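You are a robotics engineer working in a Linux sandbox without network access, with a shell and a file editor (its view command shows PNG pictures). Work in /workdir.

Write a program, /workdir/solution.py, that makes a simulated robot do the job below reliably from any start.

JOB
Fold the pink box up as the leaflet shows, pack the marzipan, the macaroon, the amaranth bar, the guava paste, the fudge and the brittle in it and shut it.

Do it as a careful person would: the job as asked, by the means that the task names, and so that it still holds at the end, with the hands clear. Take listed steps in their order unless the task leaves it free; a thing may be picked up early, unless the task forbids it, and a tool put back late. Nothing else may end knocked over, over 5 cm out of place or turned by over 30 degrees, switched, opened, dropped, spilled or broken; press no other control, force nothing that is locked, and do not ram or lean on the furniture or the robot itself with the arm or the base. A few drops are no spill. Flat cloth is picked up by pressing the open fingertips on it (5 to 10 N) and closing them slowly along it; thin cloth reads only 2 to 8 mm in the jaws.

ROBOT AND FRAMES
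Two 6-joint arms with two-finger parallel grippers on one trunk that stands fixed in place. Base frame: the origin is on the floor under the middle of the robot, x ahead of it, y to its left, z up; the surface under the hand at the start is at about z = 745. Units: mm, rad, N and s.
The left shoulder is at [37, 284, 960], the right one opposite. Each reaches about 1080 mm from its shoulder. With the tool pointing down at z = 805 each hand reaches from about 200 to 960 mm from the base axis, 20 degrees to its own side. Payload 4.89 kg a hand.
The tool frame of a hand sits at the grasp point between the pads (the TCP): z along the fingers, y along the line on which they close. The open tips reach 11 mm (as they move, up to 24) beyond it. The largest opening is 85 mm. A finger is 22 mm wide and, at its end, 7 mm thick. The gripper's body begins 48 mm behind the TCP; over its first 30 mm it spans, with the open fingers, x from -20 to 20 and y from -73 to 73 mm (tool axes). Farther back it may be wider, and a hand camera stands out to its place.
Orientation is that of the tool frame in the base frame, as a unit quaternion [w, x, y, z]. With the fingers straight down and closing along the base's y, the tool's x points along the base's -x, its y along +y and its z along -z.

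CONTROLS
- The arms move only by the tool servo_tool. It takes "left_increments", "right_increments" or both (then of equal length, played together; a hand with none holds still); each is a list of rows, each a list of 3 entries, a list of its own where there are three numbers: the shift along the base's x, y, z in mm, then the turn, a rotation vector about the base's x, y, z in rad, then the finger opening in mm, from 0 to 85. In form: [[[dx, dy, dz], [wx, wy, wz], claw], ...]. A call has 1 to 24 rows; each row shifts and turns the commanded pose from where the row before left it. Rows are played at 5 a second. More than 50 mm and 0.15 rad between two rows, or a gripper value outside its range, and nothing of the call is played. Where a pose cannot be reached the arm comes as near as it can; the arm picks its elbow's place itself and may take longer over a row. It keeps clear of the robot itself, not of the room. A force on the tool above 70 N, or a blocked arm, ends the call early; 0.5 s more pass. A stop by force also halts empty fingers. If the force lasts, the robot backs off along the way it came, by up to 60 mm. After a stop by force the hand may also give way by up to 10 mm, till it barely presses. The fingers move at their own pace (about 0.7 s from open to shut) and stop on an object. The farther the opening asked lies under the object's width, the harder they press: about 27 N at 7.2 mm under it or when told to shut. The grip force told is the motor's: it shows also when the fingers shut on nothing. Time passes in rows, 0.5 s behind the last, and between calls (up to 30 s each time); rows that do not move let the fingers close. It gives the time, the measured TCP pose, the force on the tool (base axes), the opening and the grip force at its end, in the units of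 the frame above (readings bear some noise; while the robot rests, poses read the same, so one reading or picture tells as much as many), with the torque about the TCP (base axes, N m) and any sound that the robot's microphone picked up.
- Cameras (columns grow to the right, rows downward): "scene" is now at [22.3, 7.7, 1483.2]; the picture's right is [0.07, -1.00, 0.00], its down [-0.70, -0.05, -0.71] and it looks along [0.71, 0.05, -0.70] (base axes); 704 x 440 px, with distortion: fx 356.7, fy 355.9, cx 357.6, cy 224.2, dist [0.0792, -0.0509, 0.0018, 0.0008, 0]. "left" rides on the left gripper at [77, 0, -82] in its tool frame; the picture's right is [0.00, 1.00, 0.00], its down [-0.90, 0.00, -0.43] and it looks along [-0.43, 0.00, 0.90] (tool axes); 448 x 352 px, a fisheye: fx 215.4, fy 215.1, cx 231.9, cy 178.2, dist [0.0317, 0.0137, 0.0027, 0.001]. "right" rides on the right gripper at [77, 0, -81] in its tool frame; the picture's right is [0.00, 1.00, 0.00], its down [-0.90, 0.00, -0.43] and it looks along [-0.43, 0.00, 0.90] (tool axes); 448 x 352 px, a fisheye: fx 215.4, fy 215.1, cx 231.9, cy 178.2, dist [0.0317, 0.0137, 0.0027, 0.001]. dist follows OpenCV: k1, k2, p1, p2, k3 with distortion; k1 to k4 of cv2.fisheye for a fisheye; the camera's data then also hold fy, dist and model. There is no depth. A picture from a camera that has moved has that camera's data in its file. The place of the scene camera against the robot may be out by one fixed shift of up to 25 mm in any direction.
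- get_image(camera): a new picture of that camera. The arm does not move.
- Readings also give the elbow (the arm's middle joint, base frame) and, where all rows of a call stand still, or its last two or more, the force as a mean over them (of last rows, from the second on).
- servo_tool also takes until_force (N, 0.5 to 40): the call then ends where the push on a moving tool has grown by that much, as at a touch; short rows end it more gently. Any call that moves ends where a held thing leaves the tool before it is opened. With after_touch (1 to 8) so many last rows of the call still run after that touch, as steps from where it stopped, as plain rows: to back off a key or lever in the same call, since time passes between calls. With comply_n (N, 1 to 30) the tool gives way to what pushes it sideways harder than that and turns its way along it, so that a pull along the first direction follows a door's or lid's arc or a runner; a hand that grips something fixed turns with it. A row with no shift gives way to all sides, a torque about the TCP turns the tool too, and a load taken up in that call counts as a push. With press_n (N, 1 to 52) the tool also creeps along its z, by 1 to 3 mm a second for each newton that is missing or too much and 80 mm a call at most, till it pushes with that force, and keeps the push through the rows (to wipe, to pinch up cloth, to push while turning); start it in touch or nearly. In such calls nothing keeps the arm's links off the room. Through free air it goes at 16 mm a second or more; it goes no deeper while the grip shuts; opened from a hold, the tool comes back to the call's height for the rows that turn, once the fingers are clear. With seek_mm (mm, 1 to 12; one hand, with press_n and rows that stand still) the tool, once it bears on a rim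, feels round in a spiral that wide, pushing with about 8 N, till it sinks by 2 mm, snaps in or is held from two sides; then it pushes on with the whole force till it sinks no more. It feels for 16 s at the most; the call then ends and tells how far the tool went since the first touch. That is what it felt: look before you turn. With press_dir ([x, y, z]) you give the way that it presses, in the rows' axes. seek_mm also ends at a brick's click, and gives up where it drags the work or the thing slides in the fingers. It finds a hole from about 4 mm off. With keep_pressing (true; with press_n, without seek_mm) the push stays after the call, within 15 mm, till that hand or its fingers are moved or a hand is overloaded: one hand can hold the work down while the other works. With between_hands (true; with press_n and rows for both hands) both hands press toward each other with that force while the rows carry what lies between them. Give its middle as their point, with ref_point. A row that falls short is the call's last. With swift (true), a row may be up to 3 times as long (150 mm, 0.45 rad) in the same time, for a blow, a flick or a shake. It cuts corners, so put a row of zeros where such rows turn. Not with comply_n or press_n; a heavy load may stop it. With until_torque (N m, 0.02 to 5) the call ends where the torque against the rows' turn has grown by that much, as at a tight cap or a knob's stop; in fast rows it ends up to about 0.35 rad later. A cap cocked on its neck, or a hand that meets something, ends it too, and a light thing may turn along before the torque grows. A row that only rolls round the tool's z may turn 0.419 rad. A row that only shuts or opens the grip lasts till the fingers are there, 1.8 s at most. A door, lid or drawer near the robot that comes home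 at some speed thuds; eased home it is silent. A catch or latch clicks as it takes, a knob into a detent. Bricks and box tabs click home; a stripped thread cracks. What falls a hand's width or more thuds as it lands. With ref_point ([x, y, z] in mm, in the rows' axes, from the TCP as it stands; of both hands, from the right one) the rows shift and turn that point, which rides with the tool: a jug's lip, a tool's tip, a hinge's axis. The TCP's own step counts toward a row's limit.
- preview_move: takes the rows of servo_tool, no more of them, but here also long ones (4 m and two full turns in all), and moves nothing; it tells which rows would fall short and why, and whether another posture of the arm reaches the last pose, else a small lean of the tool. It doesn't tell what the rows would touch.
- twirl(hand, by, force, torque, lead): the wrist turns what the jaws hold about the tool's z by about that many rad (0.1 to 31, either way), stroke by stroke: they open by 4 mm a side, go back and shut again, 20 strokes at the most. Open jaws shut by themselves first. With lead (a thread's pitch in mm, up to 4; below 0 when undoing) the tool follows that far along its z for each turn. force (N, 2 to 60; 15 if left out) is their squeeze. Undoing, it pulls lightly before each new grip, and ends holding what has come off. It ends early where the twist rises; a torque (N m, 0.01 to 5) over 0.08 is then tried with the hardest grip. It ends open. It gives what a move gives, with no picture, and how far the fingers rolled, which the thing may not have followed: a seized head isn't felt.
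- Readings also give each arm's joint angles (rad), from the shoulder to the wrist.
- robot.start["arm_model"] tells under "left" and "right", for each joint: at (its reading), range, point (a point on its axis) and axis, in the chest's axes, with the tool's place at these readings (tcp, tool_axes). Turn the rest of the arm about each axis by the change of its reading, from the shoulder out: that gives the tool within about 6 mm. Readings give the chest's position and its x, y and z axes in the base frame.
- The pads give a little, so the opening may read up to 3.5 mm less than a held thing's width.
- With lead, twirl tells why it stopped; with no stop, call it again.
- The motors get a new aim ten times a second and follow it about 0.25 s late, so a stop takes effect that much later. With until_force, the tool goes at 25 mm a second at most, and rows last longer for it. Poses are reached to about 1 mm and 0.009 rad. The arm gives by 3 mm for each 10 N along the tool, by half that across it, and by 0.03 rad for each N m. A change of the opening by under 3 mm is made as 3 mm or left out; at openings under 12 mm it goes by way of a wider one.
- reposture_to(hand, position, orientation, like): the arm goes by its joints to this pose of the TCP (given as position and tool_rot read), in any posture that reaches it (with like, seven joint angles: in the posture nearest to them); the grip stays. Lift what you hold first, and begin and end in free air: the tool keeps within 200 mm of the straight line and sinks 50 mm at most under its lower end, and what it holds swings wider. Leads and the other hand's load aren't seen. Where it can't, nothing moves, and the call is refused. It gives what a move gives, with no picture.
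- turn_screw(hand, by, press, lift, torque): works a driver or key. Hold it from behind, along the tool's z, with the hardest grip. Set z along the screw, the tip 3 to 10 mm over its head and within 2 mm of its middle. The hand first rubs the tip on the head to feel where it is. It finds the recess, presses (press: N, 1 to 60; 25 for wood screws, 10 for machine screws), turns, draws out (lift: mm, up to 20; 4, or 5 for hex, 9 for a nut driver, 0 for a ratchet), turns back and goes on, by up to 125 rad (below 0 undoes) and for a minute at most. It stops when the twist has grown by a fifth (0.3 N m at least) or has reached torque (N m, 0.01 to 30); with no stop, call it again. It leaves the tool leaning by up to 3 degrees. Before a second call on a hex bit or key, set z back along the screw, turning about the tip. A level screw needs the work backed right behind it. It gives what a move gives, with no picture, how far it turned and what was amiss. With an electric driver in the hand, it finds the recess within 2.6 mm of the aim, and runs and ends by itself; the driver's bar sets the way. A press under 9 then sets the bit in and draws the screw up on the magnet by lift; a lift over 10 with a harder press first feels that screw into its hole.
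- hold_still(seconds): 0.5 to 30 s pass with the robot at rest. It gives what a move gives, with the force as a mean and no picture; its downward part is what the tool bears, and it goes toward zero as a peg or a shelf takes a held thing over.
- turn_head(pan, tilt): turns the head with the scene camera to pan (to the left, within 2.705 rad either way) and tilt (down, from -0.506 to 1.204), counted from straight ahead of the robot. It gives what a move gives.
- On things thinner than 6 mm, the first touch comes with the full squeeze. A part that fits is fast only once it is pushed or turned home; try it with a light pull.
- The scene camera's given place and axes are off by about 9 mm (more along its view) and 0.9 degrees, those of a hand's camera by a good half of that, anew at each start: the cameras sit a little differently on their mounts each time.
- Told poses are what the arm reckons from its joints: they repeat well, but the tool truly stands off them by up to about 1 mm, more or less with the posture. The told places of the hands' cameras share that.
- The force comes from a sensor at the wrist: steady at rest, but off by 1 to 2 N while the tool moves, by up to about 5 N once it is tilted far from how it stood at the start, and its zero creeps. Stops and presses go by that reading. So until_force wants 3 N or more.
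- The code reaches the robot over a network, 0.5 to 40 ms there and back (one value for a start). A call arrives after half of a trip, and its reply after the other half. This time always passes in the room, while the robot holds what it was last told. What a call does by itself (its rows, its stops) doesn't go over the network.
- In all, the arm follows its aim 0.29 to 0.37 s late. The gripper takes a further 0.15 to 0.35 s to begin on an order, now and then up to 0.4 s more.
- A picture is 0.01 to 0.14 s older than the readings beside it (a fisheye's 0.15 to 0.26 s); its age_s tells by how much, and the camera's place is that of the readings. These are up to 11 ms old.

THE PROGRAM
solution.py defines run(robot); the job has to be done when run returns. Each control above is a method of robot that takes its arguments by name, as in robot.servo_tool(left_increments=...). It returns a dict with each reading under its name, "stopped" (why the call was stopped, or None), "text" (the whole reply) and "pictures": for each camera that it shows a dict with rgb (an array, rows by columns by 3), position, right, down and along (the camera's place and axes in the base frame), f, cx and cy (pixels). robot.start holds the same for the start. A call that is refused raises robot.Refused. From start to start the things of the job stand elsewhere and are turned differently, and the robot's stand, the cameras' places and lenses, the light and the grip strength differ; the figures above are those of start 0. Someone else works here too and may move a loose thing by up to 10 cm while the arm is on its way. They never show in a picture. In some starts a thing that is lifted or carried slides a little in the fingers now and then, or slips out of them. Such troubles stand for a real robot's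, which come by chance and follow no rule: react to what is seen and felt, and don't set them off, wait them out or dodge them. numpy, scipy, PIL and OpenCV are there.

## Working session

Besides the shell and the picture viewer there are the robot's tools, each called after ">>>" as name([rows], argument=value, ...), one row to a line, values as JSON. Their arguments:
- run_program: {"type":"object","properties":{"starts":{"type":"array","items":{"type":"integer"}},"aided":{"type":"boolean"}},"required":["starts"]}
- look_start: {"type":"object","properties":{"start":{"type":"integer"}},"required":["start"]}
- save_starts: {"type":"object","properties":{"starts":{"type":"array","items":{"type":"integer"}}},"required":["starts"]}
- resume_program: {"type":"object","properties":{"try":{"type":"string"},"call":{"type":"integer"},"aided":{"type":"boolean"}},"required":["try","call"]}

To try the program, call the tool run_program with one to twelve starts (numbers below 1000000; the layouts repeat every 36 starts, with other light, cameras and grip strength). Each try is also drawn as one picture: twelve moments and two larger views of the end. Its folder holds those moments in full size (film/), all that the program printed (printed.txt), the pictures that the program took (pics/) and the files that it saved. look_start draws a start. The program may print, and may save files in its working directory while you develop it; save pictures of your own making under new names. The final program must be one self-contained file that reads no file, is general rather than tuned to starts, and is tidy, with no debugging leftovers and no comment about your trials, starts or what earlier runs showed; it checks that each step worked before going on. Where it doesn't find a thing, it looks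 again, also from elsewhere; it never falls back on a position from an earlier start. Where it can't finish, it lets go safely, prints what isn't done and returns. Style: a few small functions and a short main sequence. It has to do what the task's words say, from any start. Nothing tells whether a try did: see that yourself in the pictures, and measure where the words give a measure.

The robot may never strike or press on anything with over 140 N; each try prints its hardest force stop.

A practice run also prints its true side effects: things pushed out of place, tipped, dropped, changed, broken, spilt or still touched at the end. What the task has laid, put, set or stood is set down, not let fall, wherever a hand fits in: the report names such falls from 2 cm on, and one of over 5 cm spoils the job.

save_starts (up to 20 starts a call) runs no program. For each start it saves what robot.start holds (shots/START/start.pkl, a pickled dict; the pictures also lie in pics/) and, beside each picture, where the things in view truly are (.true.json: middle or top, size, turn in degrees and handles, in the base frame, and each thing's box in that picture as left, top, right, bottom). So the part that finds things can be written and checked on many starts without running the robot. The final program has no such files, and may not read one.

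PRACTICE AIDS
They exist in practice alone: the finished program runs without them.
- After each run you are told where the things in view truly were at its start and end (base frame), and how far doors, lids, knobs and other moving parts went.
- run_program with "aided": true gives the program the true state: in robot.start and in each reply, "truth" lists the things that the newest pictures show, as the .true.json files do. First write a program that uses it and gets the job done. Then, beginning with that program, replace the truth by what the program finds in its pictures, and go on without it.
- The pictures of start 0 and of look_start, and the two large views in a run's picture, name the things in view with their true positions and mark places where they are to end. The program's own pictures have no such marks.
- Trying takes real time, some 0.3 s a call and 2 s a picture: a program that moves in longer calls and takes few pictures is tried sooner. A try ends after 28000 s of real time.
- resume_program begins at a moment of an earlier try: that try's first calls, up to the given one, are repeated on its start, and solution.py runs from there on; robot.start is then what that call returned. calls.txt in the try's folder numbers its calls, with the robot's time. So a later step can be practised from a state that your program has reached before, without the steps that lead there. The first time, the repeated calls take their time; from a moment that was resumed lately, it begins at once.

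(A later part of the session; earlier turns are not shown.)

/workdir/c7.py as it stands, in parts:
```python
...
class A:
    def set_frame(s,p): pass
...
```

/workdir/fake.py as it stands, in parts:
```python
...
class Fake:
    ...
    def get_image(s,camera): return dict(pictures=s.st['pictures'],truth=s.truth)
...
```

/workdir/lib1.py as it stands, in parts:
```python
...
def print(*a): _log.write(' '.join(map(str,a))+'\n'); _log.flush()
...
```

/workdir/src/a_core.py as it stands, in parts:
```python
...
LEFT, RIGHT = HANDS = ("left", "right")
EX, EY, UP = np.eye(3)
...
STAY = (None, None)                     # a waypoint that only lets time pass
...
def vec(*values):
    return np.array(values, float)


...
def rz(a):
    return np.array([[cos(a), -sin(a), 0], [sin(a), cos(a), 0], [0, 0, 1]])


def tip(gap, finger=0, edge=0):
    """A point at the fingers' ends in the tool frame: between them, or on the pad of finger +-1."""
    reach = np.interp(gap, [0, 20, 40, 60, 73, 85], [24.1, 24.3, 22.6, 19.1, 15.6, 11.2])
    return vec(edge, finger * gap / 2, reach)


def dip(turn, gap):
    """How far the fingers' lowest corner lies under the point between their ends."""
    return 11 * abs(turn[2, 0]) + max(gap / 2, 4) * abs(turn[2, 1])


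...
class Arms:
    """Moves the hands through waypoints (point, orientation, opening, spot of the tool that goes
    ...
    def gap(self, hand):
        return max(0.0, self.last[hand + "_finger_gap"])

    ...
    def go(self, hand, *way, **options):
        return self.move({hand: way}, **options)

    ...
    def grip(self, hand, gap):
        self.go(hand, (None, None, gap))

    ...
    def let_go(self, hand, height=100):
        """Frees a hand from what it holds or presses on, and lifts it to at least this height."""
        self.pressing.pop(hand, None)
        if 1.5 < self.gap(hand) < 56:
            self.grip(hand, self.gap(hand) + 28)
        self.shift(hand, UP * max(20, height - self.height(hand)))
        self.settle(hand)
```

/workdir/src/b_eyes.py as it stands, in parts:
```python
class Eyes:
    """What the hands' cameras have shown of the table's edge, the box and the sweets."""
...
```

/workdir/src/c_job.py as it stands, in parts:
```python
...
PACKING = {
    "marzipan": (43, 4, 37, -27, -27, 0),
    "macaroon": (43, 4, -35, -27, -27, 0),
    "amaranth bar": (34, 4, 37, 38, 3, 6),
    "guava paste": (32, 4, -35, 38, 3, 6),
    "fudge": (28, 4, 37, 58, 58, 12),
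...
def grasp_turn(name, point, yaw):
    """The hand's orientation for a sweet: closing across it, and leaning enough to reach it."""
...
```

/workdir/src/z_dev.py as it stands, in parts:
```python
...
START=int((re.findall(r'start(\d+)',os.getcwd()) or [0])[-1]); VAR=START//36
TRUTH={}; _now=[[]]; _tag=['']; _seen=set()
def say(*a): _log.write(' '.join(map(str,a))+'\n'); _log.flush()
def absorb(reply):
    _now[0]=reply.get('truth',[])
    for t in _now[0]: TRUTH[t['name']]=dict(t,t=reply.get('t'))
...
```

```bash
cd /workdir && cat > src/x_grip.py <<'E'
def run(robot):
    try:
        absorb(robot.start); arms=Arms(robot); eyes=Eyes(arms); eyes.place=vec(900,500,0)
        r=robot.preview_move(right_increments=[[[0,0,1],[0,0,0],85]]); say(r.keys(),r['text'][:300])
        quick='right_finger_gap' in r
        def read():
            time.sleep(0.02)
            return robot.preview_move(right_increments=[[[0,0,1],[0,0,0],85]]) if quick else robot.get_image(camera='right')
        for name,plan in (('guava paste',(-3,-3,-2,-2,-3,-4)),('marzipan',(-3,-3,-4)),('fudge',(-1.5,-3))):
            t=TRUTH[name]; point,yaw=vec(*t['centre'][:2],9),t['yaw']; w=PACKING[name][0]; turn,spot=grasp_turn(name,point,yaw),tip(w); low=2.5+dip(turn,w)
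            arms.set_frame((0,0,0))
            arms.go(RIGHT,*[(point+UP*z,turn,w+18,spot) for z in (170,70,36,low)],STAY)
            for j,d in enumerate(plan):
                arms.grip(RIGHT,72 if name!='marzipan' else 80); t0=arms.last['t']
                arms.go(RIGHT,(point+UP*(low+0.6*((j+1)%2)),turn,w+d,spot))
                r=arms.last; o=f'{name[:5]} ask {w+d} t{r["t"]-t0:.1f}:'
                for k in range(20):
                    o+=f" {r['right_finger_gap']}/{r['right_finger_force']}"; r=read()
                say(o,'t%.1f'%(r['t']-t0),arms.last['stopped'])
            arms.let_go(RIGHT,170)
    except Exception as e: say(traceback.format_exc()); print('CRASH',repr(e)[:100])
E
./mk src/x_grip.py
```

```text
(no output)
```

>>> run_program(starts=[51,113], aided=true)

```text
start 51: the program ran to its end; ended at 8 s after 5 calls; force stops 0; side effects: sweet guava is still touched; picture: runs/029_start51/film.png
truly, at the start (base frame, mm): pink box middle [778.0, 322.0, 746.0], turned -18.0 degrees; marzipan middle [713.0, -18.0, 762.0], turned -66.0 degrees; pink box inside top [778.0, 324.0, 748.0], turned -18.0 degrees; macaroon middle [646.0, -42.0, 764.0], turned -73.0 degrees; amaranth bar middle [740.0, -91.0, 763.0], turned -64.0 degrees; guava paste middle [672.0, -116.0, 763.0], turned -66.0 degrees; fudge middle [766.0, -165.0, 763.0], turned -73.0 degrees; brittle middle [699.0, -189.0, 762.0], turned -64.0 degrees; pink box left front ear middle [629.0, 242.0, 746.0], turned to -0.0 degrees (shut 90.0, open 0.0); pink box left side middle [667.0, 359.0, 746.0], turned to 0.0 degrees (shut 90.0, open 0.0); pink box front wall middle [740.0, 206.0, 746.0], turned to -0.0 degrees (shut 90.0, open 0.0); pink box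 wall top middle [731.0, 179.0, 746.0], turned to -0.0 degrees (shut 90.0, open 0.0); pink box inner wall middle [722.0, 153.0, 746.0], turned to 0.0 degrees (shut 90.0, open 0.0); pink box left back ear middle [705.0, 474.0, 746.0], turned to 0.0 degrees (shut 90.0, open 0.0); pink box back wall middle [816.0, 438.0, 746.0], turned to -0.0 degrees (shut 90.0, open 0.0); sweets board middle [706.0, -103.0, 749.0], turned -160.0 degrees
truly, at the end (base frame, mm): pink box middle [778.0, 322.0, 746.0], turned -18.0 degrees; marzipan middle [713.0, -18.0, 762.0], turned -66.0 degrees; pink box inside top [778.0, 324.0, 748.0], turned -18.0 degrees; macaroon middle [646.0, -42.0, 764.0], turned -73.0 degrees; amaranth bar middle [740.0, -91.0, 763.0], turned -64.0 degrees; guava paste middle [672.0, -115.0, 763.0], turned -66.0 degrees; fudge middle [766.0, -165.0, 763.0], turned -73.0 degrees; brittle middle [699.0, -189.0, 762.0], turned -64.0 degrees; sweets board middle [706.0, -103.0, 749.0], turned -160.0 degrees; pink box left front ear middle [629.0, 242.0, 746.0], turned to -0.0 degrees (shut 90.0, open 0.0); pink box left side middle [667.0, 359.0, 746.0], turned to 0.0 degrees (shut 90.0, open 0.0); pink box inner wall middle [722.0, 153.0, 746.0], turned to 0.0 degrees (shut 90.0, open 0.0); pink box front wall middle [740.0, 206.0, 746.0], turned to -0.0 degrees (shut 90.0, open 0.0); pink box wall top middle [731.0, 179.0, 746.0], turned to -0.0 degrees (shut 90.0, open 0.0); pink box left back ear middle [705.0, 474.0, 746.0], turned to 0.0 degrees (shut 90.0, open 0.0); teal t-shirt middle [976.0, -262.0, 781.0], its own corners (two of the hem, then the upper outer ends) [[981.0, -341.0, 750.0], [972.0, -269.0, 750.0], [1074.0, -213.0, 750.0], [899.0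, -317.0, 750.0]], the middle of its top edge [999.0, -178.0, 754.0], 21% lying open
truly, parts that move: pink box left front ear turns from 90 (shut) to 0 (open) degrees: -0 at the start, -0 to -0 on the way, -0 at the end; pink box left side turns from 90 (shut) to 0 (open) degrees: 0 at the start, 0 to 0 on the way, 0 at the end; pink box front wall turns from 90 (shut) to 0 (open) degrees: -0 at the start, -0 to -0 on the way, -0 at the end; pink box wall top turns from 90 (shut) to 0 (open) degrees: -0 at the start, -0 to -0 on the way, -0 at the end; pink box inner wall turns from 90 (shut) to 0 (open) degrees: 0 at the start, 0 to 0 on the way, 0 at the end; pink box left back ear turns from 90 (shut) to 0 (open) degrees: 0 at the start, 0 to 0 on the way, 0 at the end; pink box back wall turns from 90 (shut) to 0 (open) degrees: -0 at the start, -0 to -0 on the way, -0 at the end; pink box right front ear turns from 90 (shut) to 0 (open) degrees: -0 at the start, -0 to -0 on the way, -0 at the end
CRASH KeyError('right_finger_gap')

start 113: the program ran to its end; ended at 7 s after 5 calls; force stops 0; side effects: sweet guava is still touched; picture: runs/029_start113/film.png
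truly, at the start (base frame, mm): pink box middle [730.0, 310.0, 746.0], turned -28.0 degrees; marzipan middle [840.0, 6.0, 762.0], turned 10.0 degrees; pink box inside top [731.0, 311.0, 748.0], turned -28.0 degrees; macaroon middle [847.0, -65.0, 764.0], turned 3.0 degrees; amaranth bar middle [917.0, 14.0, 763.0], turned 12.0 degrees; guava paste middle [925.0, -57.0, 763.0], turned 10.0 degrees; fudge middle [995.0, 23.0, 763.0], turned 3.0 degrees; brittle middle [1003.0, -49.0, 762.0], turned 12.0 degrees; pink box left side middle [627.0, 365.0, 746.0], turned to -0.0 degrees (shut 90.0, open 0.0); pink box back wall middle [788.0, 417.0, 746.0], turned to -0.0 degrees (shut 90.0, open 0.0); pink box left back ear middle [685.0, 472.0, 746.0], turned to 0.0 degrees (shut 90.0, open 0.0); pink box front wall middle [672.0, 202.0, 746.0], turned to -0.0 degrees (shut 90.0, open 0.0); pink box left front ear middle [569.0, 257.0, 746.0], turned to -0.0 degrees (shut 90.0, open 0.0); pink box wall top middle [658.0, 177.0, 746.0], turned to -0.0 degrees (shut 90.0, open 0.0); pink box right side middle [832.0, 254.0, 746.0], turned to 0.0 degrees (shut 90.0, open 0.0); pink box inner wall middle [645.0, 153.0, 746.0], turned to 0.0 degrees (shut 90.0, open 0.0)
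truly, at the end (base frame, mm): pink box middle [730.0, 310.0, 746.0], turned -28.0 degrees; marzipan middle [840.0, 6.0, 762.0], turned 10.0 degrees; pink box inside top [731.0, 311.0, 748.0], turned -28.0 degrees; macaroon middle [847.0, -65.0, 764.0], turned 3.0 degrees; amaranth bar middle [917.0, 14.0, 763.0], turned 12.0 degrees; guava paste middle [925.0, -57.0, 763.0], turned 10.0 degrees; fudge middle [995.0, 23.0, 763.0], turned 3.0 degrees; brittle middle [1003.0, -49.0, 762.0], turned 12.0 degrees; sweets board middle [921.0, -21.0, 749.0], turned -84.0 degrees; teal t-shirt middle [976.0, -262.0, 781.0], its own corners (two of the hem, then the upper outer ends) [[981.0, -341.0, 750.0], [972.0, -269.0, 750.0], [1074.0, -213.0, 750.0], [899.0, -317.0, 750.0]], the middle of its top edge [999.0, -178.0, 754.0], 21% lying open; washing tray middle [985.0, -265.0, 775.0], turned 0.0 degrees; pink box left side middle [627.0, 365.0, 746.0], turned to -0.0 degrees (shut 90.0, open 0.0); pink box right front ear middle [774.0, 146.0, 746.0], turned to -0.0 degrees (shut 90.0, open 0.0); pink box back wall middle [788.0, 417.0, 746.0], turned to -0.0 degrees (shut 90.0, open 0.0); pink box left back ear middle [685.0, 472.0, 746.0], turned to 0.0 degrees (shut 90.0, open 0.0); pink box front wall middle [672.0, 202.0, 746.0], turned to -0.0 degrees (shut 90.0, open 0.0)
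truly, parts that move: pink box left side turns from 90 (shut) to 0 (open) degrees: -0 at the start, -0 to -0 on the way, -0 at the end; pink box back wall turns from 90 (shut) to 0 (open) degrees: -0 at the start, -0 to -0 on the way, -0 at the end; pink box left back ear turns from 90 (shut) to 0 (open) degrees: 0 at the start, 0 to 0 on the way, 0 at the end; pink box front wall turns from 90 (shut) to 0 (open) degrees: -0 at the start, -0 to -0 on the way, -0 at the end; pink box left front ear turns from 90 (shut) to 0 (open) degrees: -0 at the start, -0 to -0 on the way, -0 at the end; pink box wall top turns from 90 (shut) to 0 (open) degrees: -0 at the start, -0 to -0 on the way, -0 at the end; pink box right side turns from 90 (shut) to 0 (open) degrees: 0 at the start, 0 to 0 on the way, 0 at the end; pink box inner wall turns from 90 (shut) to 0 (open) degrees: 0 at the start, 0 to 0 on the way, 0 at the end
CRASH KeyError('right_finger_gap')
```

```bash
cd /workdir; for s in 51 113; do echo == $s; cut -c1-330 runs/029_start$s/log.txt; done
```

```text
== 51
dict_keys(['stopped', 'text', 'every row is in reach', 'truth', 'pictures']) every row is in reach
Traceback (most recent call last):
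  File "solution.py", line 1217, in run
    o+=f" {r['right_finger_gap']}/{r['right_finger_force']}"; r=read()
           ~^^^^^^^^^^^^^^^^^^^^
KeyError: 'right_finger_gap'

== 113
dict_keys(['stopped', 'text', 'every row is in reach', 'truth', 'pictures']) every row is in reach
Traceback (most recent call last):
  File "solution.py", line 1217, in run
    o+=f" {r['right_finger_gap']}/{r['right_finger_force']}"; r=read()
           ~^^^^^^^^^^^^^^^^^^^^
KeyError: 'right_finger_gap'
```

```bash
cd /workdir && cat > src/x_grip.py <<'E'
def run(robot):
    try:
        absorb(robot.start); arms=Arms(robot); eyes=Eyes(arms); eyes.place=vec(900,500,0)
        for name,k in (('guava paste',1.15),('marzipan',1.75)):
            t=TRUTH[name]; point,yaw=vec(*t['centre'][:2],9),t['yaw']; w=PACKING[name][0]; turn,spot=grasp_turn(name,point,yaw),tip(w); low=2.5+dip(turn,w)
            arms.set_frame((0,0,0))
            arms.go(RIGHT,*[(point+UP*z,turn,w+18,spot) for z in (170,70,36,low)],STAY); base=None
            for scheme in (([-7],[-6],[-8]) if START in (51,67) else ([-6],[-7],[-5])):
                o=f'{name[:5]} {scheme} w{w:.1f}:'; ws=[]
                for j in range(12):
                    s=(-1)**j; arms.go(RIGHT,(point+UP*low+turn[:,1]*2*s,rz(3*s)@turn,w+18+j%3,spot),STAY)
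                    n=len(STOPS)
                    for d in scheme: arms.grip(RIGHT,w+d)
                    g,f=arms.gap(RIGHT),arms.last['right_finger_force']; ws.append(g+f/k)
                    o+=f" {'S'*(len(STOPS)-n)}{g:.1f}/{f:.1f}"
                    arms.grip(RIGHT,w+18)
                say(o,'w0 %.1f>%.1f'%(np.mean(ws[:2]),np.mean(ws[-2:])))
            arms.let_go(RIGHT,170)
    except Exception as e: say(traceback.format_exc()); print('CRASH',repr(e)[:100])
STOPS=[]
def trace(arms,reply):
    absorb(reply)
    if reply['stopped']: STOPS.append(1)
E
./mk src/x_grip.py
```

```text
(no output)
```

>>> run_program(starts=[51,49,67], aided=true)

```text
start 51: the program ran to its end; ended at 337 s after 225 calls; force stops 0; side effects: sweet guava broken; picture: runs/030_start51/film.png
truly, at the start (base frame, mm): pink box middle [778.0, 322.0, 746.0], turned -18.0 degrees; marzipan middle [713.0, -18.0, 762.0], turned -66.0 degrees; pink box inside top [778.0, 324.0, 748.0], turned -18.0 degrees; macaroon middle [646.0, -42.0, 764.0], turned -73.0 degrees; amaranth bar middle [740.0, -91.0, 763.0], turned -64.0 degrees; guava paste middle [672.0, -116.0, 763.0], turned -66.0 degrees; fudge middle [766.0, -165.0, 763.0], turned -73.0 degrees; brittle middle [699.0, -189.0, 762.0], turned -64.0 degrees; pink box left front ear middle [629.0, 242.0, 746.0], turned to -0.0 degrees (shut 90.0, open 0.0); pink box left side middle [667.0, 359.0, 746.0], turned to 0.0 degrees (shut 90.0, open 0.0); pink box front wall middle [740.0, 206.0, 746.0], turned to -0.0 degrees (shut 90.0, open 0.0); pink box wall top middle [731.0, 179.0, 746.0], turned to -0.0 degrees (shut 90.0, open 0.0); pink box inner wall middle [722.0, 153.0, 746.0],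 turned to 0.0 degrees (shut 90.0, open 0.0); pink box left back ear middle [705.0, 474.0, 746.0], turned to 0.0 degrees (shut 90.0, open 0.0); pink box back wall middle [816.0, 438.0, 746.0], turned to -0.0 degrees (shut 90.0, open 0.0); sweets board middle [706.0, -103.0, 749.0], turned -160.0 degrees
truly, at the end (base frame, mm): pink box middle [778.0, 322.0, 746.0], turned -18.0 degrees; marzipan middle [713.0, -20.0, 762.0], turned -65.0 degrees; pink box inside top [778.0, 324.0, 748.0], turned -18.0 degrees; macaroon middle [646.0, -42.0, 764.0], turned -73.0 degrees; amaranth bar middle [740.0, -91.0, 763.0], turned -64.0 degrees; guava paste middle [684.0, -140.0, 763.0], turned -68.0 degrees; fudge middle [766.0, -165.0, 763.0], turned -73.0 degrees; brittle middle [699.0, -189.0, 762.0], turned -64.0 degrees; sweets board middle [706.0, -103.0, 749.0], turned -160.0 degrees; pink box left front ear middle [629.0, 242.0, 746.0], turned to -0.0 degrees (shut 90.0, open 0.0); pink box left side middle [667.0, 359.0, 746.0], turned to 0.0 degrees (shut 90.0, open 0.0); pink box inner wall middle [722.0, 153.0, 746.0], turned to 0.0 degrees (shut 90.0, open 0.0); pink box wall top middle [731.0, 179.0, 746.0], turned to -0.0 degrees (shut 90.0, open 0.0); pink box front wall middle [740.0, 206.0, 746.0], turned to -0.0 degrees (shut 90.0, open 0.0); pink box right front ear middle [850.0, 169.0, 746.0], turned to -0.0 degrees (shut 90.0, open 0.0); pink box left back ear middle [705.0, 474.0, 746.0], turned to 0.0 degrees (shut 90.0, open 0.0)
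truly, parts that move: pink box left front ear turns from 90 (shut) to 0 (open) degrees: -0 at the start, -0 to -0 on the way, -0 at the end; pink box left side turns from 90 (shut) to 0 (open) degrees: 0 at the start, 0 to 0 on the way, 0 at the end; pink box front wall turns from 90 (shut) to 0 (open) degrees: -0 at the start, -0 to -0 on the way, -0 at the end; pink box wall top turns from 90 (shut) to 0 (open) degrees: -0 at the start, -0 to -0 on the way, -0 at the end; pink box inner wall turns from 90 (shut) to 0 (open) degrees: 0 at the start, 0 to 0 on the way, 0 at the end; pink box left back ear turns from 90 (shut) to 0 (open) degrees: 0 at the start, 0 to 0 on the way, 0 at the end; pink box back wall turns from 90 (shut) to 0 (open) degrees: -0 at the start, -0 to -0 on the way, -0 at the end; pink box right front ear turns from 90 (shut) to 0 (open) degrees: -0 at the start, -0 to -0 on the way, -0 at the end

start 49: the program ran to its end; ended at 318 s after 225 calls; force stops 0; side effects: sweet guava broken; picture: runs/030_start49/film.png
truly, at the start (base frame, mm): pink box middle [774.0, 250.0, 746.0], turned 1.0 degrees; marzipan middle [775.0, -104.0, 762.0], turned 1.0 degrees; pink box inside top [774.0, 252.0, 748.0], turned 1.0 degrees; macaroon middle [771.0, -176.0, 764.0], turned -6.0 degrees; amaranth bar middle [853.0, -108.0, 763.0], turned 3.0 degrees; guava paste middle [849.0, -180.0, 763.0], turned 1.0 degrees; fudge middle [931.0, -112.0, 763.0], turned -6.0 degrees; brittle middle [927.0, -184.0, 762.0], turned 3.0 degrees; pink box left side middle [657.0, 247.0, 746.0], turned to 0.0 degrees (shut 90.0, open 0.0); pink box left front ear middle [661.0, 125.0, 746.0], turned to -0.0 degrees (shut 90.0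, open 0.0); pink box left back ear middle [654.0, 368.0, 746.0], turned to 0.0 degrees (shut 90.0, open 0.0); pink box front wall middle [777.0, 128.0, 746.0], turned to -0.0 degrees (shut 90.0, open 0.0); pink box wall top middle [778.0, 100.0, 746.0], turned to -0.0 degrees (shut 90.0, open 0.0); pink box back wall middle [771.0, 372.0, 746.0], turned to -0.0 degrees (shut 90.0, open 0.0); pink box inner wall middle [779.0, 72.0, 746.0], turned to -0.0 degrees (shut 90.0, open 0.0); pink box right side middle [891.0, 253.0, 746.0], turned to 0.0 degrees (shut 90.0, open 0.0)
truly, at the end (base frame, mm): pink box middle [774.0, 250.0, 746.0], turned 1.0 degrees; marzipan middle [774.0, -108.0, 762.0], turned -2.0 degrees; pink box inside top [774.0, 252.0, 748.0], turned 1.0 degrees; macaroon middle [771.0, -176.0, 764.0], turned -6.0 degrees; amaranth bar middle [853.0, -108.0, 763.0], turned 3.0 degrees; guava paste middle [826.0, -182.0, 763.0], turned 0.0 degrees; fudge middle [931.0, -112.0, 763.0], turned -6.0 degrees; brittle middle [927.0, -184.0, 762.0], turned 3.0 degrees; sweets board middle [851.0, -144.0, 749.0], turned -93.0 degrees; pink box left side middle [657.0, 247.0, 746.0], turned to 0.0 degrees (shut 90.0, open 0.0); pink box left front ear middle [661.0, 125.0, 746.0], turned to -0.0 degrees (shut 90.0, open 0.0); pink box inner wall middle [779.0, 72.0, 746.0], turned to -0.0 degrees (shut 90.0, open 0.0); pink box wall top middle [778.0, 100.0, 746.0], turned to -0.0 degrees (shut 90.0, open 0.0); pink box left back ear middle [654.0, 368.0, 746.0], turned to 0.0 degrees (shut 90.0, open 0.0); pink box front wall middle [777.0, 128.0, 746.0], turned to -0.0 degrees (shut 90.0, open 0.0); pink box back wall middle [771.0, 372.0, 746.0],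 turned to -0.0 degrees (shut 90.0, open 0.0)
truly, parts that move: pink box left side turns from 90 (shut) to 0 (open) degrees: 0 at the start, 0 to 0 on the way, 0 at the end; pink box left front ear turns from 90 (shut) to 0 (open) degrees: -0 at the start, -0 to -0 on the way, -0 at the end; pink box left back ear turns from 90 (shut) to 0 (open) degrees: 0 at the start, 0 to 0 on the way, 0 at the end; pink box front wall turns from 90 (shut) to 0 (open) degrees: -0 at the start, -0 to -0 on the way, -0 at the end; pink box wall top turns from 90 (shut) to 0 (open) degrees: -0 at the start, -0 to -0 on the way, -0 at the end; pink box back wall turns from 90 (shut) to 0 (open) degrees: -0 at the start, -0 to -0 on the way, -0 at the end; pink box inner wall turns from 90 (shut) to 0 (open) degrees: -0 at the start, -0 to -0 on the way, -0 at the end; pink box right side turns from 90 (shut) to 0 (open) degrees: 0 at the start, 0 to 0 on the way, 0 at the end

start 67: the program ran to its end; ended at 315 s after 230 calls; force stops 0; side effects: sweet guava broken; picture: runs/030_start67/film.png
truly, at the start (base frame, mm): pink box middle [744.0, 196.0, 746.0], turned 28.0 degrees; marzipan middle [868.0, -207.0, 762.0], turned 1.0 degrees; pink box inside top [743.0, 198.0, 748.0], turned 28.0 degrees; macaroon middle [864.0, -279.0, 764.0], turned -6.0 degrees; amaranth bar middle [946.0, -212.0, 763.0], turned 3.0 degrees; guava paste middle [942.0, -284.0, 763.0], turned 1.0 degrees; fudge middle [1024.0, -217.0, 763.0], turned -6.0 degrees; brittle middle [1020.0, -289.0, 762.0], turned 3.0 degrees; pink box left back ear middle [584.0, 249.0, 746.0], turned to 0.0 degrees (shut 90.0, open 0.0); pink box left side middle [641.0, 141.0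, 746.0], turned to 0.0 degrees (shut 90.0, open 0.0); pink box back wall middle [687.0, 304.0, 746.0], turned to -0.0 degrees (shut 90.0, open 0.0); pink box left lid wing middle [536.0, 360.0, 746.0], turned to 0.0 degrees (shut 90.0, open 0.0); pink box left front ear middle [698.0, 33.0, 746.0], turned to -0.0 degrees (shut 90.0, open 0.0); pink box lid middle [632.0, 407.0, 746.0], turned to -0.0 degrees (shut 90.0, open 0.0); pink box front wall middle [801.0, 89.0, 746.0], turned to -0.0 degrees (shut 90.0, open 0.0); pink box right back ear middle [790.0, 358.0, 746.0], turned to 0.0 degrees (shut 90.0, open 0.0)
truly, at the end (base frame, mm): pink box middle [744.0, 196.0, 746.0], turned 28.0 degrees; marzipan middle [867.0, -210.0, 762.0], turned 2.0 degrees; pink box inside top [743.0, 198.0, 748.0], turned 28.0 degrees; macaroon middle [864.0, -279.0, 764.0], turned -6.0 degrees; amaranth bar middle [946.0, -212.0, 763.0], turned 3.0 degrees; guava paste middle [929.0, -285.0, 763.0], turned -2.0 degrees; fudge middle [1024.0, -217.0, 763.0], turned -6.0 degrees; brittle middle [1020.0, -289.0, 762.0], turned 3.0 degrees; sweets board middle [944.0, -248.0, 749.0], turned -93.0 degrees; pink box left back ear middle [584.0, 249.0, 746.0], turned to 0.0 degrees (shut 90.0, open 0.0); pink box left side middle [641.0, 141.0, 746.0], turned to 0.0 degrees (shut 90.0, open 0.0); pink box inner wall middle [827.0, 39.0, 746.0], turned to 0.0 degrees (shut 90.0, open 0.0); pink box back wall middle [687.0, 304.0, 746.0], turned to -0.0 degrees (shut 90.0, open 0.0); teal t-shirt middle [976.0, -462.0, 781.0], its own corners (two of the hem, then the upper outer ends) [[981.0, -541.0, 750.0], [972.0, -469.0, 750.0], [1074.0, -413.0, 750.0], [899.0, -517.0, 750.0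]], the middle of its top edge [999.0, -378.0, 754.0], 21% lying open; pink box left lid wing middle [536.0, 360.0, 746.0], turned to 0.0 degrees (shut 90.0, open 0.0); washing tray middle [985.0, -465.0, 775.0], turned 0.0 degrees
truly, parts that move: pink box left back ear turns from 90 (shut) to 0 (open) degrees: 0 at the start, 0 to 0 on the way, 0 at the end; pink box left side turns from 90 (shut) to 0 (open) degrees: 0 at the start, 0 to 0 on the way, 0 at the end; pink box back wall turns from 90 (shut) to 0 (open) degrees: -0 at the start, -0 to -0 on the way, -0 at the end; pink box left lid wing turns from 90 (shut) to 0 (open) degrees: 0 at the start, 0 to 0 on the way, 0 at the end; pink box left front ear turns from 90 (shut) to 0 (open) degrees: -0 at the start, -0 to -0 on the way, -0 at the end; pink box lid turns from 90 (shut) to 0 (open) degrees: -0 at the start, -0 to -0 on the way, -0 at the end; pink box front wall turns from 90 (shut) to 0 (open) degrees: -0 at the start, -0 to -0 on the way, -0 at the end; pink box right back ear turns from 90 (shut) to 0 (open) degrees: 0 at the start, 0 to 0 on the way, 0 at the end
```

```bash
cd /workdir; for s in 51 49 67; do echo == $s; cut -c1-200 runs/030_start$s/log.txt; done
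```

```text
== 51
guava [-7] w32.0: S25.1/0.9 25.7/1.3 25.9/1.2 25.1/1.1 25.1/0.8 S25.7/0.8 25.7/1.3 25.1/1.0 25.1/1.0 25.7/1.1 25.7/0.3 24.8/1.5 w0 26.4>26.0
guava [-6] w32.0: 25.9/0.3 25.9/0.1 25.9/0.1 25.9/0.1 25.9/0.3 25.9/0.0 25.9/0.1 25.9/0.0 25.9/0.2 25.9/0.1 25.9/0.0 26.5/0.4 w0 26.1>26.4
guava [-8] w32.0: 23.2/3.1 23.5/3.1 23.5/3.2 23.5/2.1 23.2/2.9 23.5/2.2 23.5/2.9 23.2/2.8 23.2/3.2 23.2/3.0 24.3/1.4 23.5/3.2 w0 26.0>25.9
marzi [-7] w43.0: 38.9/12.5 38.9/15.8 38.3/14.0 38.9/14.6 38.3/14.1 38.9/15.1 38.3/14.1 38.9/15.4 38.3/14.2 38.9/15.0 38.3/14.0 38.9/15.0 w0 47.0>46.9
marzi [-6] w43.0: 38.9/11.1 39.2/11.5 39.2/9.6 39.2/11.2 38.9/11.3 39.7/12.4 39.2/9.7 39.2/11.5 39.2/10.1 39.7/9.7 39.2/9.3 39.2/11.1 w0 45.5>45.0
marzi [-8] w43.0: 38.1/18.0 38.3/16.9 38.3/14.1 38.3/14.2 38.1/15.0 38.3/14.7 38.1/13.9 38.3/15.0 38.1/14.2 38.3/14.6 38.1/14.5 38.3/14.6 w0 48.2>46.5
== 49
guava [-6] w32.0: 26.9/7.5 S26.0/0.2 26.0/0.0 26.0/0.2 26.0/0.2 26.0/0.1 26.0/0.1 26.0/0.1 26.0/0.1 26.0/0.0 26.0/0.1 26.0/0.2 w0 29.8>26.1
guava [-7] w32.0: 25.6/1.0 25.6/0.3 24.8/0.7 25.2/0.9 25.2/0.7 25.6/1.2 25.6/0.5 25.2/1.0 25.2/0.3 25.2/0.4 25.6/0.7 25.6/0.7 w0 26.2>26.2
guava [-5] w32.0: 27.5/0.1 27.5/0.1 27.5/0.0 27.5/0.1 27.5/0.0 27.5/0.0 27.5/0.1 27.5/0.2 27.5/0.2 27.5/0.0 27.5/0.0 27.5/0.1 w0 27.6>27.5
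marzi [-6] w43.0: 39.3/10.8 39.7/11.8 39.3/11.5 39.3/13.1 39.3/12.0 39.7/11.5 39.3/10.7 39.7/12.1 39.3/11.1 39.7/11.7 39.3/11.5 39.7/11.1 w0 46.0>46.0
marzi [-7] w43.0: 38.9/15.0 39.3/15.3 38.9/13.9 39.3/14.5 38.4/16.0 39.3/15.4 38.9/14.7 39.3/14.4 38.9/13.9 39.3/15.2 38.9/14.7 39.3/14.2 w0 47.8>47.4
marzi [-5] w43.0: S39.3/3.6 39.3/4.1 38.9/3.8 38.9/5.5 38.4/5.9 39.3/3.5 39.3/3.4 39.3/4.3 38.9/4.0 38.9/5.7 38.4/5.2 39.3/3.7 w0 41.5>41.4
== 67
guava [-7] w32.0: 26.9/8.1 27.1/6.6 27.1/7.3 26.9/6.9 26.9/6.5 26.9/7.4 26.9/7.6 27.1/5.7 27.1/6.5 26.9/7.3 26.9/6.7 26.9/7.4 w0 33.4>33.0
guava [-6] w32.0: 27.6/4.6 25.5/18.9 S27.1/3.5 27.1/3.9 27.1/3.9 26.9/3.4 26.9/3.4 26.9/3.8 26.9/3.5 26.9/3.7 26.9/3.3 26.9/3.9 w0 36.8>30.0
guava [-8] w32.0: 25.5/6.1 25.3/7.0 26.0/5.7 S24.8/3.3 S24.4/1.5 S24.4/2.5 S26.9/1.1 24.4/2.0 S24.4/1.9 S24.8/1.1 23.7/2.7 24.4/2.2 w0 31.1>26.2
marzi [-7] w43.0: 39.1/12.5 39.1/12.6 39.1/13.0 39.1/12.7 39.1/12.2 39.1/12.2 39.1/13.1 39.1/12.1 39.1/12.4 39.1/11.7 39.1/12.5 38.9/12.2 w0 46.3>46.1
marzi [-6] w43.0: 40.0/9.0 39.6/9.3 40.0/8.6 39.6/9.1 40.0/8.7 39.6/9.5 40.0/8.3 39.6/9.2 39.6/9.6 39.6/8.1 39.6/9.2 39.6/7.7 w0 45.0>44.4
marzi [-8] w43.0: 38.9/15.9 38.9/13.1 39.1/14.0 38.9/13.0 39.1/13.8 38.9/13.1 38.9/16.4 38.9/12.4 39.1/13.9 38.9/12.7 38.9/16.1 38.9/12.8 w0 47.2>47.2
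```

```bash
cd /workdir; ls; ls src; wc -l src/*.py; cat mk; cat lg
```

```text
L
c1.py
c2.py
c3.py
c4.py
c5.py
c5.txt
c6.py
c7.py
c8.py
dp.py
e1.py
edge0.py
exp.py
fake.py
fk.py
geo.py
lay.py
lg
lib0.py
lib1.py
mk
o1.py
pics
pt.py
runs
scan.py
shots
solution.py
src
st.py
start0
steps.py
sv.py
sv2.py
t.png
tools.py
v.py
v9.py
view
views.py
a_core.py
b_eyes.py
b_see.py
b_see_aided.py
b_sweets.py
c_job.py
old_c_job_022.txt
old_c_job_024.txt
old_c_job_024b.txt
x_grip.py
z_dev.py
  205 src/a_core.py
  105 src/b_eyes.py
  182 src/b_see.py
   31 src/b_see_aided.py
   62 src/b_sweets.py
  586 src/c_job.py
   23 src/x_grip.py
   59 src/z_dev.py
 1253 total
#!/bin/bash
# mk [extra file] : dev build ;  mk final : tidy build
cd /workdir
if [ "$1" = final ]; then cat src/a_core.py src/b_see.py src/b_sweets.py src/b_eyes.py src/c_job.py | grep -v '#dev$' > solution.py
else cat src/a_core.py src/b_see.py src/b_sweets.py src/b_eyes.py src/c_job.py src/z_dev.py $1 > solution.py; fi
#!/usr/bin/env python
# lg RUN : anomalies in the logs of a batch
import sys,glob,re,numpy as np
for d in sorted(glob.glob(f'/workdir/runs/{int(sys.argv[1]):03d}_start*')):
    try: L=[l for l in open(d+'/log.txt').read().split('\n') if 'joints allow' not in l]
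    except FileNotFoundError: print(d,open(d+'/printed.txt').read()[-200:]); continue
    s=int(d.split('start')[1]); q=[];ev=[];out=[];cal=False;t=''
    for l in L:
        m=re.match(r'\[([\d.]+)\]',l); t=m.group(1) if m else t
        m=re.search(r'LOOK .* q([\d.]+) err (\[[^]]*\])?',l)
        if m and float(m.group(1))>0:
            q.append((float(m.group(1)),t))
            if m.group(2) and cal:
                e=np.array(m.group(2)[1:-1].split(),float)
                if max(abs(e[:2]))>5 or abs(e[2])>2.5: out.append(f'{t} err{e}')
        if l.startswith('   edge'): cal=True; qu=min(q); q=[]; out.append(l.split('mounts')[0].strip())
        m=re.search(r'evidence (-?[\d.]+) (.*)',l)
        if m:
            if float(m.group(1))<0.7: out.append(f'{t} ev{m.group(1)} {m.group(2)[:28]}')
            else: ev.append(float(m.group(1)))
        if re.search('FAILED|LOST|touched|Trace|Error|HEARD',l) or 'NOTE' in l and 'click, click' not in l or 'STOPPED' in l and 'held thing' not in l and 'as much as was asked' not in l: out.append(t+' '+l.strip()[:90])
        m=re.search(r'ASTRAY \w+ \[([^]]*)\]',l)
        if m:
            e=np.array(m.group(1).split(),float)
            if max(abs(e[:2]))>7 or e[2]>3 or e[2]<-16: out.append(t+l)
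    print(f"== {s} L{s%36} t={t} drags {sum('   cmd' in l for l in L)} locks {sum('] slid' in l for l in L)} qu {qu if cal else ''} qmin {min(q) if q else ''} | {open(d+'/printed.txt').read().strip()[-150:]}")
    print('   ','; '.join(out)[:900]); print(([l for l in L if l.startswith('   at')] or [''])[-1])
    print('    grips',' '.join(l.split()[-2]+'/'+l.split()[-1] for l in L if l.startswith('   grip')))
```

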